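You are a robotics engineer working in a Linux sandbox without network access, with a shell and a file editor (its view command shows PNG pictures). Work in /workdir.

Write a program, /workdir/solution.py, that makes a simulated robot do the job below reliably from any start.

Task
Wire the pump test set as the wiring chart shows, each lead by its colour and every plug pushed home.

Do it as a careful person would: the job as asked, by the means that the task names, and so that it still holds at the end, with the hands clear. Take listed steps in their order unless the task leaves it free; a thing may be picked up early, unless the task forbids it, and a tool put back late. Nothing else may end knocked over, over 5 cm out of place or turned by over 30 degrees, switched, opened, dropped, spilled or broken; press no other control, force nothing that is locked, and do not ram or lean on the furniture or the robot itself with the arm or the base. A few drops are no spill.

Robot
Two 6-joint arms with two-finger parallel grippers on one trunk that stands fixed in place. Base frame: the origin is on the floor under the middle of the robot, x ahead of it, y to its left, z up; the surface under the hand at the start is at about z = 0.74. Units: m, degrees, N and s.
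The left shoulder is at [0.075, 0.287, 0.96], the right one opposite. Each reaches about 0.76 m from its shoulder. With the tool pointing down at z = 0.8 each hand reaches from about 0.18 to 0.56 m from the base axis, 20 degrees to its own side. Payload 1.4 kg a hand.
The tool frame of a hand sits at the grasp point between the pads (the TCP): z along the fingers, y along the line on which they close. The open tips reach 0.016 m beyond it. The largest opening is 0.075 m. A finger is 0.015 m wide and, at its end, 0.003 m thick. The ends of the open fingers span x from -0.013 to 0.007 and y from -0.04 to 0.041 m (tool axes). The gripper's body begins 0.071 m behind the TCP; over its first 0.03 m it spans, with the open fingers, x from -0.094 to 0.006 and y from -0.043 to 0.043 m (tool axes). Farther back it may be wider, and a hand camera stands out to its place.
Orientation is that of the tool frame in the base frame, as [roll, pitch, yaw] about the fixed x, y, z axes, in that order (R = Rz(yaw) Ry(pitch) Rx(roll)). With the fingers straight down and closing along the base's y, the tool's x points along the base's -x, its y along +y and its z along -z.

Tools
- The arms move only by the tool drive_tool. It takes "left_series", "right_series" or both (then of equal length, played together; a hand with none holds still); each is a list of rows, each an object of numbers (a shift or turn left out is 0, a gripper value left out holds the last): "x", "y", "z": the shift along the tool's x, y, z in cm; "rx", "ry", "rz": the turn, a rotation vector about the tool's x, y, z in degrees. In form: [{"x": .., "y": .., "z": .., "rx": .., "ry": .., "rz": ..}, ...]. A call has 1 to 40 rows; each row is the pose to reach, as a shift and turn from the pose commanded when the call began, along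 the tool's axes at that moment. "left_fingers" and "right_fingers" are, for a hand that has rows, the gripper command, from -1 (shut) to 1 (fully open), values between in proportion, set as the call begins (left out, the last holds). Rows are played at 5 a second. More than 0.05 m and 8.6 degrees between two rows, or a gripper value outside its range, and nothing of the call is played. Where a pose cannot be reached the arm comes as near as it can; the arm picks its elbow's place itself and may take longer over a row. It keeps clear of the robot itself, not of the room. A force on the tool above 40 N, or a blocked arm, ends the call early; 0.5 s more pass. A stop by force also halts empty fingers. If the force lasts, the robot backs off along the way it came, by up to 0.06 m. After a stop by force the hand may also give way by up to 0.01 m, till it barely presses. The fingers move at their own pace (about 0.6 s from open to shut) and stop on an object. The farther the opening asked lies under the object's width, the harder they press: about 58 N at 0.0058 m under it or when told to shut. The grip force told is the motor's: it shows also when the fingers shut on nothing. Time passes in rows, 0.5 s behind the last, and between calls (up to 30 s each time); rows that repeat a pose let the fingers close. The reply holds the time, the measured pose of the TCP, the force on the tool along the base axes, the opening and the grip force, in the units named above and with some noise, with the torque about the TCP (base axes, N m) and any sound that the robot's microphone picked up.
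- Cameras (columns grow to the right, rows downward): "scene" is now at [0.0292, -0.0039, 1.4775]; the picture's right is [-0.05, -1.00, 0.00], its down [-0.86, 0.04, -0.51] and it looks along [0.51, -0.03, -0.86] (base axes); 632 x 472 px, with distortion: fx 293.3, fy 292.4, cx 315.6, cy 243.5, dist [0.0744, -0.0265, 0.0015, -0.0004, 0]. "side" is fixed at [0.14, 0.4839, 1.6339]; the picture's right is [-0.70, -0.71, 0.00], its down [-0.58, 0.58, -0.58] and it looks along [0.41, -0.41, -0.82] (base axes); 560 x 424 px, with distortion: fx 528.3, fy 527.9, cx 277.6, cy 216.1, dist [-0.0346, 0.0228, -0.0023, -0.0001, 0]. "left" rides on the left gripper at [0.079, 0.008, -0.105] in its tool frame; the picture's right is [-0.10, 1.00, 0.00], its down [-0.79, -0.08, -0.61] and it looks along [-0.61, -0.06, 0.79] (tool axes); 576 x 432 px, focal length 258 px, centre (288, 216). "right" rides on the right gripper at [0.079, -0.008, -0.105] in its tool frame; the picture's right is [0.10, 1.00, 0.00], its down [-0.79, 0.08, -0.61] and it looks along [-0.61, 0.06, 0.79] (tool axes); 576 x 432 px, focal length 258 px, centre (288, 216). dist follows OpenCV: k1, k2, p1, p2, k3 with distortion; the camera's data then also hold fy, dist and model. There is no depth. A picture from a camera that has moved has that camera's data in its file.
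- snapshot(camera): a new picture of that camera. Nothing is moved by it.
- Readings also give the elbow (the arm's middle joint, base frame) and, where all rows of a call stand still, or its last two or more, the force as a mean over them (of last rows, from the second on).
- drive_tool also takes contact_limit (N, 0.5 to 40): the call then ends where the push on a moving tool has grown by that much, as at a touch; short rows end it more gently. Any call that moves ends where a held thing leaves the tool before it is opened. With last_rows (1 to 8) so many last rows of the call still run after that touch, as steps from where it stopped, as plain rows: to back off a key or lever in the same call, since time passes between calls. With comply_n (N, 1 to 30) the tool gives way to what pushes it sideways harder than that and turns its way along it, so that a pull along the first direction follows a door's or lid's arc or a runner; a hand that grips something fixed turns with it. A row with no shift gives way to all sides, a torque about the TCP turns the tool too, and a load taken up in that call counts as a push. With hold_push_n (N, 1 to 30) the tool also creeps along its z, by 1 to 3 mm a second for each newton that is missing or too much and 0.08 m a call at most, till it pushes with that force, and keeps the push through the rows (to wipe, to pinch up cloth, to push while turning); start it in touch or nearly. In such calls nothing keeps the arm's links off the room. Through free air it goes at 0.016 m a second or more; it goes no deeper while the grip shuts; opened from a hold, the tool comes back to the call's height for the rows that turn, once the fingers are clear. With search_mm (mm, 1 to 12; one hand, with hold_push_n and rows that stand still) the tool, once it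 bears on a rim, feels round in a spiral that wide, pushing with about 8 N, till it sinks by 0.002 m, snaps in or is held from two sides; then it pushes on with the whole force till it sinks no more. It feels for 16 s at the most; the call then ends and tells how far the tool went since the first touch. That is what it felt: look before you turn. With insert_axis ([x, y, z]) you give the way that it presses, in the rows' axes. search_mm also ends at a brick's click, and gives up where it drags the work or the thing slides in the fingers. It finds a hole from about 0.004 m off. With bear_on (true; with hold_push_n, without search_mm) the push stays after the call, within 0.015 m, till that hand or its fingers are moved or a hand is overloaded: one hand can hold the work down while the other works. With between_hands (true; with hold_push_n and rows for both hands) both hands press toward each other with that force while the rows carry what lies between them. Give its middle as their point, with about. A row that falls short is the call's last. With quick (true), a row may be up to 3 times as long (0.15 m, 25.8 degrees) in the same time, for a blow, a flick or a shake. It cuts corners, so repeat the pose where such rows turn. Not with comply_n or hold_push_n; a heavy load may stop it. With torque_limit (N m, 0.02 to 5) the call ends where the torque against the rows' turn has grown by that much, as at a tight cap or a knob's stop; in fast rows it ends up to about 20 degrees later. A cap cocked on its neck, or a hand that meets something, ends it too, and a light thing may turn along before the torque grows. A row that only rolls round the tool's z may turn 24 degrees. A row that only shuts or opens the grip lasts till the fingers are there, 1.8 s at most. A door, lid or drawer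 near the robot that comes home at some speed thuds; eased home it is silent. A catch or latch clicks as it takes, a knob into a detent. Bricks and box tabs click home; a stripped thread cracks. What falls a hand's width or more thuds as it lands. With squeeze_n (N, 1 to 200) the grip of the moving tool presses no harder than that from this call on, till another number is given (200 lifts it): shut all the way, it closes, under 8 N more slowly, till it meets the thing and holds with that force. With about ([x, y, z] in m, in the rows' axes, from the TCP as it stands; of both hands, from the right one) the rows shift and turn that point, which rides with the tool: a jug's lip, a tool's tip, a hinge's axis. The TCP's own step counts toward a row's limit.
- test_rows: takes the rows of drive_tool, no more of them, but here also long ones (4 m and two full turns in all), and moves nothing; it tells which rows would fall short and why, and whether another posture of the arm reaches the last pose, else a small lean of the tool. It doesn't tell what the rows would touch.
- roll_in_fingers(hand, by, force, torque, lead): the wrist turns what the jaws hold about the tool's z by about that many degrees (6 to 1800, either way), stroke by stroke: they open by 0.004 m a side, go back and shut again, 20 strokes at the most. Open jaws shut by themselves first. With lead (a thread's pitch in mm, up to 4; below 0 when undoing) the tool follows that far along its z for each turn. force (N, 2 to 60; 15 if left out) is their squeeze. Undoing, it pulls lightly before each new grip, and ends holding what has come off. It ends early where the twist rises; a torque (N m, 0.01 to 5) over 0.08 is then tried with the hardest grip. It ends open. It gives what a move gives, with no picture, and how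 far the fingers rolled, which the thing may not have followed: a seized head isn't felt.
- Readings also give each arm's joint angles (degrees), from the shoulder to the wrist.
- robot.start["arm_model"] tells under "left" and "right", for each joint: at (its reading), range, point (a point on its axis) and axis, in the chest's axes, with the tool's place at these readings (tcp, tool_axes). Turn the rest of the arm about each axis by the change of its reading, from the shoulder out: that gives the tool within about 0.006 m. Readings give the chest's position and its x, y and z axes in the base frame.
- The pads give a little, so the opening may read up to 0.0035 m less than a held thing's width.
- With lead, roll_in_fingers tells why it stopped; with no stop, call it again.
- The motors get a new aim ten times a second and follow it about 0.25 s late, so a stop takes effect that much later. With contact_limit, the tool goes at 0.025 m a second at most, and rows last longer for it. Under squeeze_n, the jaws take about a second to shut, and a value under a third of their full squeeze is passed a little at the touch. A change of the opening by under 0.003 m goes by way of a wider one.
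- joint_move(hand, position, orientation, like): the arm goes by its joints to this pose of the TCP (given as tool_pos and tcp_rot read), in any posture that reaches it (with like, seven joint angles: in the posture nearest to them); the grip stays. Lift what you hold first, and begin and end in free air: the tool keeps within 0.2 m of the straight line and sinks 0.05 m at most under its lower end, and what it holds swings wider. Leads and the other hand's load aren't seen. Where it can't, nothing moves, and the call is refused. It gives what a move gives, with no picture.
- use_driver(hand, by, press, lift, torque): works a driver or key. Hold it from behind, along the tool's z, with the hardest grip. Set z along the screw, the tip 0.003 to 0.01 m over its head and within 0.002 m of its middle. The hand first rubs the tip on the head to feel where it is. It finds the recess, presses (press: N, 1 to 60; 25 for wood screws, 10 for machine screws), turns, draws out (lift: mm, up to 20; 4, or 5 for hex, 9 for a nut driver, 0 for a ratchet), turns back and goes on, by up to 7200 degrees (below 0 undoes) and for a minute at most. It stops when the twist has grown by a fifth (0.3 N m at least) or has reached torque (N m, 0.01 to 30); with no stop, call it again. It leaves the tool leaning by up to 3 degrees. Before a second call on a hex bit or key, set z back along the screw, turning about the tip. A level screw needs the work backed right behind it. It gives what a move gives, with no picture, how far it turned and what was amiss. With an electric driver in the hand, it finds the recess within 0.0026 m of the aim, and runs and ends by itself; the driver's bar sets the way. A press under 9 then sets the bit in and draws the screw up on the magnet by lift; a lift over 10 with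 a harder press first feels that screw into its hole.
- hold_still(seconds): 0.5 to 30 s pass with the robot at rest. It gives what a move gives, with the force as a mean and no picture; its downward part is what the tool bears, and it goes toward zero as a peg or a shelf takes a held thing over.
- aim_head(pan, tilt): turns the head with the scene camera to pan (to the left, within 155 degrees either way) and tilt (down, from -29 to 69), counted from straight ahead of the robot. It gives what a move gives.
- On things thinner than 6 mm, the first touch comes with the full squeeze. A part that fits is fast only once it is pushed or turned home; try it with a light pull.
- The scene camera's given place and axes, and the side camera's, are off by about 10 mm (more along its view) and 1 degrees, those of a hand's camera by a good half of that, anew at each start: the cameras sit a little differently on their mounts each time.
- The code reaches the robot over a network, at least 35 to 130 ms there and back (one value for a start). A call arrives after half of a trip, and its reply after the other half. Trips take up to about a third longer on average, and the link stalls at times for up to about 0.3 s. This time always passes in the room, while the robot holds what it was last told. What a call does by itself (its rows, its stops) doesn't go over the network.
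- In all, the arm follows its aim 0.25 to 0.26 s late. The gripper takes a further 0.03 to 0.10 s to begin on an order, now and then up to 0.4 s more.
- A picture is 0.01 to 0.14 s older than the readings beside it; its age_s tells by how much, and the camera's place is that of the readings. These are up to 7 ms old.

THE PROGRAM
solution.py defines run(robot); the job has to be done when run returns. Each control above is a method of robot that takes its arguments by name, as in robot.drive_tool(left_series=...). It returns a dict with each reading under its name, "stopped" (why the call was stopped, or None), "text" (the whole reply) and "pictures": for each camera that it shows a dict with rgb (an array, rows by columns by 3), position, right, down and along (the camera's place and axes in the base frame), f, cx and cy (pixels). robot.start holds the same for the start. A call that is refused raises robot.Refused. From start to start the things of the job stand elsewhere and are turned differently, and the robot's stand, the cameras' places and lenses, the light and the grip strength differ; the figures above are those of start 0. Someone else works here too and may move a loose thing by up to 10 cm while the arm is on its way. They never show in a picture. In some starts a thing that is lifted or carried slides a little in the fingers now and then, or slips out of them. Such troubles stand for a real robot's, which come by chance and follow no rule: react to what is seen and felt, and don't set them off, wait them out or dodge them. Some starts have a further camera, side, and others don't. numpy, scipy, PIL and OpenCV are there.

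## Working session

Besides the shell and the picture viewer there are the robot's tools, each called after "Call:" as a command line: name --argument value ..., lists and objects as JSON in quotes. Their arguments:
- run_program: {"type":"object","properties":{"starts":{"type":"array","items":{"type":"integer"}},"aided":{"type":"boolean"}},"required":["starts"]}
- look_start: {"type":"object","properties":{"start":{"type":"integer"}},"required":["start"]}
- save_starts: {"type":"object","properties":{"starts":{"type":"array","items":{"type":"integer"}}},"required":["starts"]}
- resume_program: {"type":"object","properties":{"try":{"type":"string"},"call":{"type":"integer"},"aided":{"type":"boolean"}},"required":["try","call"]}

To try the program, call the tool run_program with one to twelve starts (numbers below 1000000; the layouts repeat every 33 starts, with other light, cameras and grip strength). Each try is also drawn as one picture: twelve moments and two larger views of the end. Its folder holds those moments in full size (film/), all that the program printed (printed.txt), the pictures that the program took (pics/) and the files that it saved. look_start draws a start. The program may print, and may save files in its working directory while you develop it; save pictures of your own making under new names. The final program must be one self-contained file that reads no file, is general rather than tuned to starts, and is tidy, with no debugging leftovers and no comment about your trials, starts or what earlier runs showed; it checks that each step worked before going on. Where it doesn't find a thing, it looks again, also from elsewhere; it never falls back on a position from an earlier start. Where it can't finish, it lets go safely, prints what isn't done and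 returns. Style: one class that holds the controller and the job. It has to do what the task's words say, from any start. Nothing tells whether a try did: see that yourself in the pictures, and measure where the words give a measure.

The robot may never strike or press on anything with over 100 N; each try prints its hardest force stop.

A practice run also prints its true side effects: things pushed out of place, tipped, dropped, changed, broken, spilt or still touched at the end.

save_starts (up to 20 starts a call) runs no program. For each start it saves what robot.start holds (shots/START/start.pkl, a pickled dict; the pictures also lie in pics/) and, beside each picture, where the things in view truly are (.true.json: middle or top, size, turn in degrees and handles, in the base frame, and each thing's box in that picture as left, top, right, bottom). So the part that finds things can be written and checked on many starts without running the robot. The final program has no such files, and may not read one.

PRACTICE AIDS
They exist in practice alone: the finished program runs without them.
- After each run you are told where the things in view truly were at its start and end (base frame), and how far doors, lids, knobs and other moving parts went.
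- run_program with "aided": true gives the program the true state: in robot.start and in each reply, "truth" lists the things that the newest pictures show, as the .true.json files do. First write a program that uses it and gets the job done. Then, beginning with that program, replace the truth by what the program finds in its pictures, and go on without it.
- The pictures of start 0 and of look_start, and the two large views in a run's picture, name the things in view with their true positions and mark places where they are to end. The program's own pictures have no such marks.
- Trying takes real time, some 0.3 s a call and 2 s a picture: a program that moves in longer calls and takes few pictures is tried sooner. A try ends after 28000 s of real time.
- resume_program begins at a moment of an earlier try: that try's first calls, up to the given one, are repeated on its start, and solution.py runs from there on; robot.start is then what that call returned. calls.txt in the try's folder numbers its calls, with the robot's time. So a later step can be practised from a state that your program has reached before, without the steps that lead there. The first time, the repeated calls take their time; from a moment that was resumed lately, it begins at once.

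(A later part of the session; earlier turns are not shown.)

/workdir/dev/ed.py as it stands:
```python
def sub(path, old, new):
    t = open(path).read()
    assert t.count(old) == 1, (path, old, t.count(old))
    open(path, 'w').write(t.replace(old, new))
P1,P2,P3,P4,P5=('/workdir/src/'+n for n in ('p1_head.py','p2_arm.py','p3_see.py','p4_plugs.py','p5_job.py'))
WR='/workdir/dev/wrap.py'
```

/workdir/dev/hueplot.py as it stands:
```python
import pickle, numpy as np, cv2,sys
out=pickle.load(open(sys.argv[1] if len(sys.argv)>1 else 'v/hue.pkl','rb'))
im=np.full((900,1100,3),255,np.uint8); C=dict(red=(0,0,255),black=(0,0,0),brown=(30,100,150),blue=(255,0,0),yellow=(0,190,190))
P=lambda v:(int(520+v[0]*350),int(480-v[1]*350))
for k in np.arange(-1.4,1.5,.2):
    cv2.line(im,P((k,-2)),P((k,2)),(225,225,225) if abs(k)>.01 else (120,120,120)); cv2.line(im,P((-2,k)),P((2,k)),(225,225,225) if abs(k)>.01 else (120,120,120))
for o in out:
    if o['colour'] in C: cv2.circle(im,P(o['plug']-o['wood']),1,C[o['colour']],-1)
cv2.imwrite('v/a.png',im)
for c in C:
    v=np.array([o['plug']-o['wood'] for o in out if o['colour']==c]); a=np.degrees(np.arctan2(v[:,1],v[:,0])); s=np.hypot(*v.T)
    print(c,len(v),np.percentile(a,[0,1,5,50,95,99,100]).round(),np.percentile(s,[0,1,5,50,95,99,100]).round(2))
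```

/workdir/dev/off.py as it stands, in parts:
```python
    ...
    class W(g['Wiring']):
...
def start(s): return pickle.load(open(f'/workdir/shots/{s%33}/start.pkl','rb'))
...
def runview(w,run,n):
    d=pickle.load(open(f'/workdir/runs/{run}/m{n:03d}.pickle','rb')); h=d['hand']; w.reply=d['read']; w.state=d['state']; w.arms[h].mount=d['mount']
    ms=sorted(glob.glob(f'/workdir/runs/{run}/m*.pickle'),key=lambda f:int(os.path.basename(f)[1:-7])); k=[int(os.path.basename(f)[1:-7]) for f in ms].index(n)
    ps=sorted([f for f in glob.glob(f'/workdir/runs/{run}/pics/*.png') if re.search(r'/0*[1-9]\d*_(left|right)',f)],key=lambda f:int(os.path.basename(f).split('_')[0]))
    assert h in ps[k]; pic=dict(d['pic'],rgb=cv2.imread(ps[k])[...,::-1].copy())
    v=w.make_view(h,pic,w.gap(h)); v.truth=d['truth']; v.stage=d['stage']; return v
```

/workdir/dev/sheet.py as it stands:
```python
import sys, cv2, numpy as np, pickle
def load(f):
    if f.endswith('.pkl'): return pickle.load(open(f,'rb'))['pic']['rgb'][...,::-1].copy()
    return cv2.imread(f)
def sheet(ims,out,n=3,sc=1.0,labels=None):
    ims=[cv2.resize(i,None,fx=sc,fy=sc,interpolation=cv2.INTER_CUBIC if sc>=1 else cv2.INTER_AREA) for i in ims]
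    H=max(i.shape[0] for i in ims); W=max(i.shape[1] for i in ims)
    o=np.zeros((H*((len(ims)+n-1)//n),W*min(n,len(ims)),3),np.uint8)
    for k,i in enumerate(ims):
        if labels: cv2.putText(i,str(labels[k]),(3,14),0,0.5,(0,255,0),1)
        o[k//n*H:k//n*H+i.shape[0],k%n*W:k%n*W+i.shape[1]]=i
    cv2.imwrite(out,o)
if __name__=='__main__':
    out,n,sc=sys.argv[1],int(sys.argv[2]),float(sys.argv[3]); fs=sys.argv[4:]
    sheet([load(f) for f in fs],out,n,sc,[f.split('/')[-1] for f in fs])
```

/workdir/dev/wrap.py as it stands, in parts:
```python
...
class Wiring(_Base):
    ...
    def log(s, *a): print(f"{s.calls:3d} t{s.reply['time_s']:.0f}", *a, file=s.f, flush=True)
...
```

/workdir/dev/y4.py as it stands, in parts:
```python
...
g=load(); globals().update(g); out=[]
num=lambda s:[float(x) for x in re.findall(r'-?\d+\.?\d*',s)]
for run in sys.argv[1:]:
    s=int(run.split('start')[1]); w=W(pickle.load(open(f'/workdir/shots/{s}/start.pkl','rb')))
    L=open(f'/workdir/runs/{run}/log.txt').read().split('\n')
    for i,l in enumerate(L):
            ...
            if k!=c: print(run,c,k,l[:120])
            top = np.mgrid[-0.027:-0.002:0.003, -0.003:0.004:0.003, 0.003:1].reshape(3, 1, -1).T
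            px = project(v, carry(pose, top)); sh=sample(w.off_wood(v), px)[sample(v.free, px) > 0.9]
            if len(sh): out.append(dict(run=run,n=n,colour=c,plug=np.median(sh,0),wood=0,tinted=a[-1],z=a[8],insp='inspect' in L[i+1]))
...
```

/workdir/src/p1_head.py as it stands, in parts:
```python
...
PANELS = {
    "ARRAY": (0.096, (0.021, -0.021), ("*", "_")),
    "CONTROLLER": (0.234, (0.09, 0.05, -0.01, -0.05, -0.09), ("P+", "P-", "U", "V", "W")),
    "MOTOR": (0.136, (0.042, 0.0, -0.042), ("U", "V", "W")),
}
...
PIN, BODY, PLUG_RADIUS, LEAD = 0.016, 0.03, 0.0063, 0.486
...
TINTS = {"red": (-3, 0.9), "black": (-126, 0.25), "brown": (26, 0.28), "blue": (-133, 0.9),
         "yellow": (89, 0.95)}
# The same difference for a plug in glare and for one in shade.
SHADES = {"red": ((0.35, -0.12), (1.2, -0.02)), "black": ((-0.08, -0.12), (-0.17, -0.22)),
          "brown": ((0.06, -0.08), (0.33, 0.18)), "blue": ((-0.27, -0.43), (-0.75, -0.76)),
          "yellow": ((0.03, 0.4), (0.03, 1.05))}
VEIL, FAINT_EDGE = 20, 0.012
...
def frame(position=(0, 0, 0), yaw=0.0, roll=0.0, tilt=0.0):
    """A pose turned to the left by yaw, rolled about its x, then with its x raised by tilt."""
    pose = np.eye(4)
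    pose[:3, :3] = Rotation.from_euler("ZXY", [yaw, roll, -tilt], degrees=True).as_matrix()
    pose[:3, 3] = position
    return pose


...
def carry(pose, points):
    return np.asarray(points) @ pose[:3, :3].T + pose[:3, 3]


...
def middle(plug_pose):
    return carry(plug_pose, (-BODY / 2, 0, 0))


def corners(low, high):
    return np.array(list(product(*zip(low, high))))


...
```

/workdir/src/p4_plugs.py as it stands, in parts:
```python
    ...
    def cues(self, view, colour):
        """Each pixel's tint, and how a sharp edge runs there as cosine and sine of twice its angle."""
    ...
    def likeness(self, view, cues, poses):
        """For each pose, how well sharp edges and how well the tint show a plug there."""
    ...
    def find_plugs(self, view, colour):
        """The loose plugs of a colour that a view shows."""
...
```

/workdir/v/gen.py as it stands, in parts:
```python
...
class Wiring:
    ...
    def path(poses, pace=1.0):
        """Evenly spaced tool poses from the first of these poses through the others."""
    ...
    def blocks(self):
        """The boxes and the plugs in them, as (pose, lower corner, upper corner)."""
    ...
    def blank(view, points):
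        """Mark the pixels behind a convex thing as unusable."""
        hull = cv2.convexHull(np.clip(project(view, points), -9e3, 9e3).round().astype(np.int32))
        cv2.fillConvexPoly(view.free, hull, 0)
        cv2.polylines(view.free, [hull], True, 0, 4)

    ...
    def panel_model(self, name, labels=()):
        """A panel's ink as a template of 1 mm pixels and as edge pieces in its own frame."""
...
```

View /workdir/v/a.png

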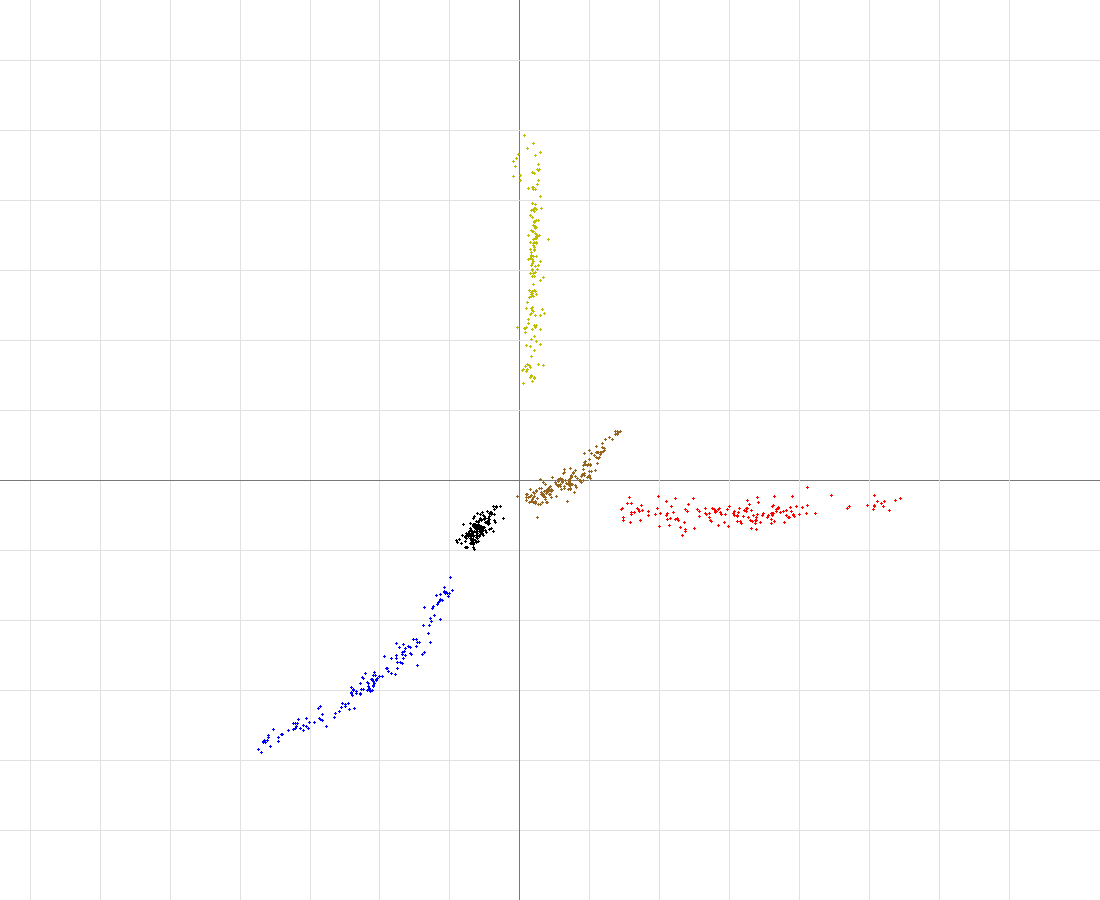

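```bash
cd /workdir/dev && python3 - <<'EOF'
from ed import *
old="top = np.mgrid[-0.027:-0.002:0.003, -0.003:0.004:0.003, 0.003:1].reshape(3, 1, -1).T"
sub(P4, old, "core = np.mgrid[-BODY:-0.002:0.003, -0.003:0.004:0.003, -0.003:0.004:0.003].reshape(3, 1, -1).T")
sub(P4, "carry(pose, top))", "carry(pose, core))")
sub('y4.py', old, "top = np.mgrid[-BODY:-0.002:0.003, -0.003:0.004:0.003, -0.003:0.004:0.003].reshape(3, 1, -1).T")
sub(P1, '''SHADES = {"red": ((0.35, -0.12), (1.2, -0.02)), "black": ((-0.08, -0.12), (-0.17, -0.22)),
          "brown": ((0.06, -0.08), (0.33, 0.18)), "blue": ((-0.27, -0.43), (-0.75, -0.76)),
          "yellow": ((0.03, 0.4), (0.03, 1.05))}''', '''SHADES = {"red": ((0.33, -0.11), (1.2, -0.02)), "black": ((-0.08, -0.1), (-0.16, -0.2)),
          "brown": ((0.06, -0.06), (0.33, 0.16)), "blue": ((-0.25, -0.4), (-0.75, -0.76)),
          "yellow": ((0.03, 0.35), (0.03, 1.05))}''')
EOF
python3 y4.py $(ls ../runs | grep ^039_); cd ..; python3 dev/hueplot.py v/hue3.pkl; python3 - <<'EOF'
import pickle,numpy as np
o=pickle.load(open('/workdir/v/hue3.pkl','rb'))
for c in 'red black brown blue yellow'.split():
    for nm,f in (('landed',lambda x:x['z']<33),('near',lambda x:33<=x['z']<60),('far',lambda x:x['z']>=60 and not x['insp']),('insp',lambda x:x['insp'])):
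        v=[x for x in o if x['colour']==c and f(x)]; print(c,nm,np.percentile([x['tinted'] for x in v],[0,5,50]).round(2),np.median([x['plug'] for x in v],0).round(2),end=' | ')
    print()
EOF
for c in red black brown blue yellow; do echo $c $(grep -h survey runs/039_*/log.txt | grep -o "$c\[[^]]*\][0-9.]*" | sed 's/.*\]//' | sort -n | head -22 | tr '\n' ' '); done
```

```text
039_start256 yellow brown 203 t263      see 203 [403.5 -377.5 740.0 y-100.6 p2.6] in tool [ -0.2 -11.7  69.9] 0.32 0.44 brown
red 157 [-24. -21. -17.  -9.  -3.  -3.  -2.] [0.37 0.39 0.43 0.66 1.02 1.07 1.09]
black 164 [-172. -142. -137. -130. -124. -122.  179.] [0.05 0.08 0.13 0.2  0.24 0.25 0.25]
brown 174 [-61. -56. -39.  -1.  24.  26.  26.] [0.05 0.07 0.08 0.15 0.29 0.31 0.31]
blue 152 [-134. -134. -133. -126. -122. -120. -117.] [0.43 0.51 0.56 0.72 1.01 1.03 1.06]
yellow 162 [78. 82. 84. 86. 89. 90. 91.] [0.11 0.31 0.46 0.66 0.88 0.92 0.96]
red landed [0.69 0.75 0.88] [ 0.51 -0.11] | red near [0.78 0.88 0.96] [ 0.6 -0.1] | red far [0.84 0.95 1.  ] [ 0.71 -0.1 ] | red insp [0.92 1.   1.  ] [ 0.94 -0.07] | 
black landed [0.42 0.48 0.73] [-0.12 -0.14] | black near [0.56 0.66 0.83] [-0.12 -0.14] | black far [0.68 0.79 0.91] [-0.14 -0.16] | black insp [0.43 0.46 0.95] [-0.13 -0.17] | 
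brown landed [0.27 0.42 0.55] [ 0.12 -0.03] | brown near [0.41 0.53 0.75] [ 0.11 -0.02] | brown far [0.79 0.82 0.96] [0.2  0.05] | brown insp [0.95 0.95 1.  ] [0.19 0.02] | 
blue landed [0.77 0.79 0.89] [-0.35 -0.52] | blue near [0.87 0.9  0.97] [-0.4  -0.56] | blue far [0.76 0.9  1.  ] [-0.51 -0.65] | blue insp [0.54 0.56 0.7 ] [-0.62 -0.7 ] | 
yellow landed [0.64 0.7  0.8 ] [0.05 0.54] | yellow near [0.79 0.85 0.93] [0.04 0.6 ] | yellow far [0.41 0.9  1.  ] [0.04 0.75] | yellow insp [0.98 0.99 1.  ] [0.04 0.77] | 
red 1.45 1.46 1.46 1.47 1.47 1.47 1.48 1.49 1.49 1.50 1.51 1.51 1.51 1.51 1.51 1.52 1.52 1.53 1.53 1.53 1.53 1.53
black 1.31 1.31 1.31 1.32 1.32 1.32 1.34 1.35 1.35 1.37 1.38 1.38 1.39 1.39 1.39 1.40 1.40 1.40 1.40 1.41 1.41 1.41
brown 1.00 1.31 1.32 1.32 1.35 1.36 1.36 1.37 1.37 1.38 1.39 1.40 1.40 1.41 1.41 1.42 1.43 1.45 1.45 1.46 1.47 1.48
blue 1.47 1.48 1.49 1.50 1.50 1.51 1.51 1.52 1.53 1.54 1.55 1.56 1.56 1.57 1.57 1.58 1.58 1.58 1.58 1.58 1.58 1.59
yellow 1.08 1.12 1.30 1.35 1.37 1.41 1.42 1.43 1.45 1.47 1.47 1.49 1.49 1.49 1.52 1.53 1.53 1.53 1.53 1.53 1.53 1.53
```

View /workdir/v/a.png

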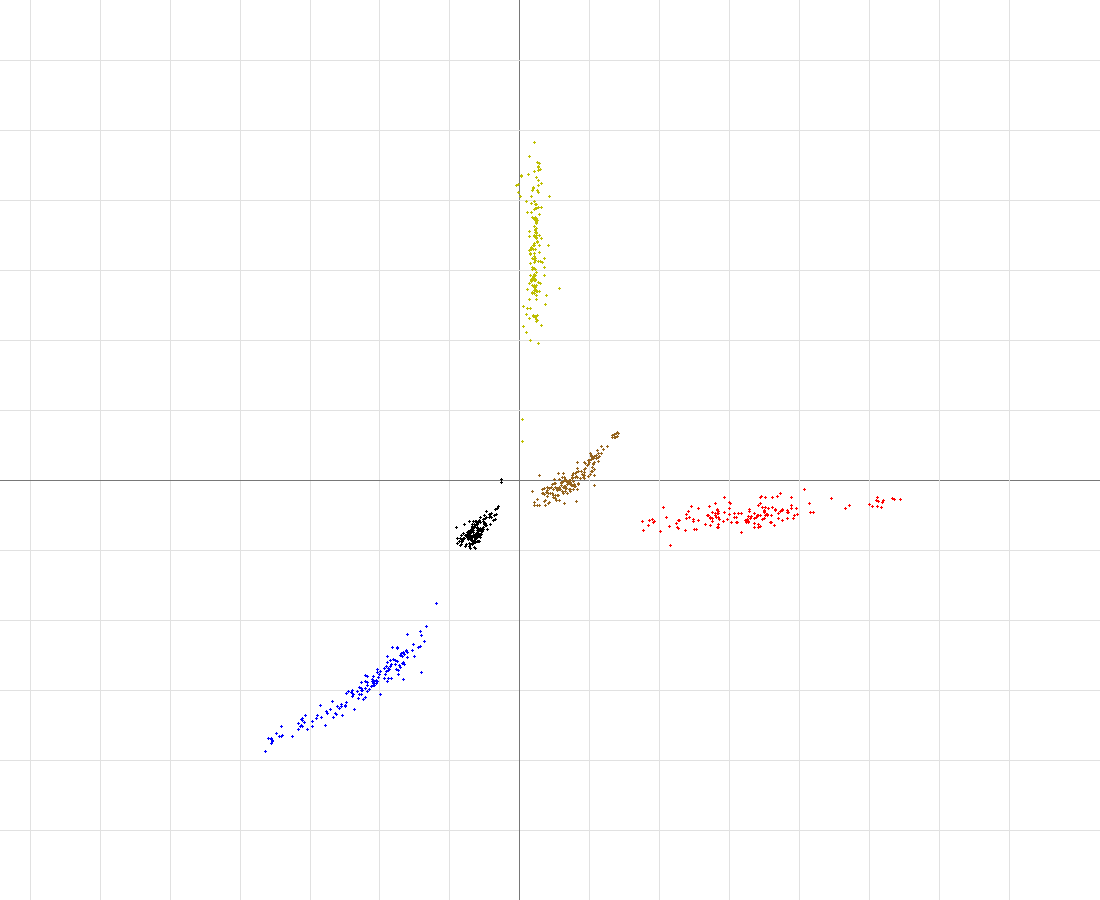

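```bash
cd /workdir/dev && cat > y5.py <<'EOF'
"""brown tint variants on survey views and close-ups"""
from off import *
g=load(); globals().update(g)
num=lambda s:[float(x) for x in re.findall(r'-?\d+\.?\d*',s)]
V=[(26,.28),(10,.24),(-5,.22),(10,.2)]; T={k:[] for k in V}; F={k:[] for k in V}; C={k:[] for k in V}
for run in sys.argv[1:]:
    s=int(run.split('start')[1]); w=W(pickle.load(open(f'/workdir/shots/{s}/start.pkl','rb')))
    for n in PANELS: w.boxes[n]=w.panel_model(n)
    ms=sorted(int(os.path.basename(f)[1:-7]) for f in glob.glob(f'/workdir/runs/{run}/m*.pickle'))
    for n in ms:
        d=pickle.load(open(f'/workdir/runs/{run}/m{n:03d}.pickle','rb'))
        if d['stage']!='survey' or n>400: continue
        v=runview(w,run,n)
        for pose, low, high in w.blocks(): w.blank(v, carry(pose, corners(np.subtract(low, 0.003), np.add(high, 0.003))))
        tr=[np.array(t['centre']) for t in v.truth if t['name']=='brown plug']
        for k in V:
            TINTS['brown']=k; ps=w.find_plugs(v,'brown')
            for t in tr: T[k].append(max([p.clear for p in ps if norm((middle(p.pose)-t)[:2])<.03]+[0]))
            F[k]+=[p.clear for p in ps if all(norm((middle(p.pose)-t)[:2])>.03 for t in tr)]
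    L=open(f'/workdir/runs/{run}/log.txt').read().split('\n')
    for i,l in enumerate(L):
        if ' see ' in l and l.split()[-2]!='0.00' and l.endswith('brown') and 'landed' in L[i+1]:
            a=num(l.split('see')[1]); v=runview(w,run,int(a[0])); pose=frame(np.array(a[1:4])/1000,a[4],0,a[5])
            for k in V:
                TINTS['brown']=k; C[k].append(w.likeness(v,w.cues(v,'brown'),pose[None])[1,0])
M=np.array([T[k] for k in V]); M=M[:,M.max(0)>1]
for k,m in zip(V,M): print(k,len(m),np.percentile(m,[0,5,25,50]).round(2),(m>1.3).sum(),(m>.95).sum(),'false',np.sort(F[k])[::-1][:6].round(2),len(F[k]),'landed',np.percentile(C[k],[0,10,50]).round(2))
EOF
R=($(ls ../runs | grep ^039_)); time (python3 y5.py ${R[@]:0:6} > ../v/o1 & python3 y5.py ${R[@]:6} > ../v/o2; wait); cat ../v/o1 ../v/o2
```

```text
(26, 0.28) 124 [0.94 1.25 1.38 1.52] 108 123 false [1.01 1.   1.   1.   0.98 0.98] 73 landed [0.27 0.42 0.55]
(10, 0.24) 124 [0.76 1.23 1.41 1.53] 113 123 false [1.1  1.02 1.01 1.   1.   0.95] 42 landed [0.37 0.52 0.64]
(-5, 0.22) 124 [0.92 1.21 1.42 1.52] 113 123 false [1.05 1.02 0.99 0.98 0.97 0.96] 33 landed [0.45 0.56 0.71]
(10, 0.2) 124 [0.77 1.24 1.41 1.52] 113 123 false [1.1  1.09 1.03 1.03 1.01 0.95] 58 landed [0.4  0.53 0.68]
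(26, 0.28) 136 [0.99 1.22 1.42 1.52] 121 136 false [1.29 1.27 0.98 0.98 0.97 0.96] 71 landed [0.42 0.44 0.57]
(10, 0.24) 136 [0.   1.18 1.43 1.53] 123 134 false [1.3  1.27 0.98 0.96 0.95 0.92] 25 landed [0.52 0.54 0.63]
(-5, 0.22) 136 [0.   1.11 1.43 1.52] 124 134 false [1.27 1.26 0.98 0.97 0.96 0.95] 26 landed [0.55 0.58 0.7 ]
(10, 0.2) 136 [0.84 1.21 1.44 1.52] 125 135 false [1.32 1.3  1.26 0.97 0.97 0.97] 31 landed [0.56 0.57 0.67]
real	2m19.977s
user	4m18.561s
sys	0m2.366s
```

```bash
cd /workdir && grep  "JOB\|>>\|survey\|HOLD\|RELEASE\|RESEAT\|!! st" runs/039_start256/log.txt | cut -c1-200 | sed 's/ p-\?0.0//; s/turn=0 //; s/tilt=37 //; s/lean=0 //; s/roll=0 //' | sed -n '12,100p'; python3 dev/drag.py runs/039_start256
```

```text
197 t256 survey 5 brown[414 25 y92]1.55 brown[395 -455 y-91]1.53
198 t256 JOB ('yellow', 'draw') [406.0 -360.1 747.3 y-90.8] right lay turn=15 cost=11
204 t264   >> Setback: the yellow plug is not as planned
237 t310 survey 32 yellow[404 -145 y87]1.62 yellow[436 -622 y-81]1.08
264 t355 survey 27 red[305 29 y-93]1.55 red[320 509 y90]1.49 blue[238 26 y93]1.66 blue[259 -453 y-91]1.56 black[362 31 y-90]1.60 black[365 512 y89]1.47 brown[413 22 y91]1.56 brown[397 -453 y-88]1.48 y
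265 t355 JOB ('brown', 0) [413.3 21.7 742.3 y91.5] CONT U right direct lean=-8 cost=3
343 t452 survey 3 brown[376 -375 y-89]1.52
344 t452 JOB ('brown', 'last') [375.9 -375.0 744.4 y-88.5] MOTO U right direct cost=0
354 t465      !! stopped in row 1 (right hand): the force on the tool passed its limit  None [4.1, 1.1, -0.8]
356 t469   >> Setback: the brown plug slipped out of the fingers.
360 t473 survey 3 brown[418 -319 y-53]1.54
361 t473 JOB ('brown', 'last') [418.2 -319.5 745.7 y-52.9] MOTO U right direct cost=0
389 t504      !! stopped in row 9 (right hand): the arm was blocked; the commanded pose snap [-0.1, 0.5, -2.7]
393 t510 JOB ('yellow', 1) [436.6 -622.8 744.4 y-81.1] MOTO W right direct cost=0
398 t516   >> Setback: the yellow plug is not as planned
401 t521      !! stopped in row 11 (right hand): the arm was blocked; the commanded pos None [0.4, 0.4, 0.6]
401 t521   >> Setback: the right hand met something (stopped in row 11 (right hand): the arm was blocked; the commanded pose is now the measured one).
408 t528 survey 9 yellow[258 -160 y95]1.58 yellow[558 -488 y-27]1.54
409 t528 JOB ('black', 0) [361.8 30.7 742.6 y-89.9] CONT P- left direct cost=0
449 t580 survey 3 black[352 415 y72]1.46
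450 t580 JOB ('black', 'last') [352.4 415.2 741.4 y71.7] ARRA _ left direct cost=0
485 t622 JOB ('red', 0) [305.0 28.6 744.7 y-93.4] CONT P+ left direct cost=0
514 t658 survey 3 red[315 448 y77]1.57
515 t658 JOB ('red', 'last') [314.8 448.4 742.9 y76.6] ARRA * left direct cost=0
545 t696 JOB ('yellow', 0) [258.1 -159.8 744.2 y94.9] CONT W right direct cost=0
579 t742 survey 3 yellow[435 -396 y-52]1.53
580 t742 JOB ('yellow', 'last') [434.6 -396.3 748.3 y-51.6] MOTO W right direct cost=0
609 t774      !! stopped in row 10 (right hand): the arm was blocked; the commanded pos snap [-1.0, 0.3, -0.7]
613 t780 JOB ('blue', 0) [237.6 25.5 744.1 y92.9] CONT V right direct cost=0
618 t786   >> Setback: the blue plug is not as planned
628 t802 survey 9 blue[257 -245 y-131]1.60 blue[319 48 y163]1.53
629 t802 JOB ('blue', 0) [318.5 48.4 743.3 y162.8] CONT V right lay tilt=10 cost=31
632 t809   >> Setback: the blue plug is not as planned
633 t809 JOB ('blue', 0) [299.6 50.7 740.1 y149.6] CONT V right direct turn=-15 cost=15
635 t812   >> Setback: the blue plug is not as planned
636 t812 JOB ('blue', 'draw') [257.2 -244.8 745.9 y-130.5] right lay turn=180 tilt=10 cost=8
660 t837 HOLD right
660 t837 RELEASE right
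667 t848 survey 5 blue[324 13 y91]1.61 blue[267 -450 y-110]1.56
668 t848 JOB ('blue', 0) [324.3 13.1 743.4 y91.1] CONT V right direct cost=0
704 t893 survey 3 blue[268 -382 y-81]1.58
705 t893 JOB ('blue', 'last') [268.3 -382.0 741.8 y-81.3] MOTO V right direct cost=0
713 t904      !! stopped in row 1 (right hand): the force on the tool passed its limit  None [-1.7, 0.0, 1.0]
743 t949   >> All five leads are plugged in as the chart shows.
039_start256 22 jobs; crossed at start: ['bro/yel']
     yellow [-1, -26] by 157:brown.draw
     blue [10, 12] by 545:yellow.0
2
```

```bash
cd /workdir; ls; cat build.sh; wc -l src/*; ls runs | tail -5
```

```text
__pycache__
build.sh
dev
old
pics
runs
shots
solution.py
src
start0
v
#!/bin/bash
cd /workdir; cat src/p*.py > v/dev.py; grep -v '^ *self\.debug' v/dev.py > v/final.py
if [ "$1" = final ]; then cp v/final.py solution.py; else cat v/dev.py dev/wrap.py > solution.py; fi
python3 -m py_compile solution.py && wc -l solution.py
  225 src/p1_head.py
  225 src/p2_arm.py
  251 src/p3_see.py
  230 src/p4_plugs.py
  590 src/p5_job.py
 1521 total
039_start246
039_start253
039_start256
039_start73
039_start85
```

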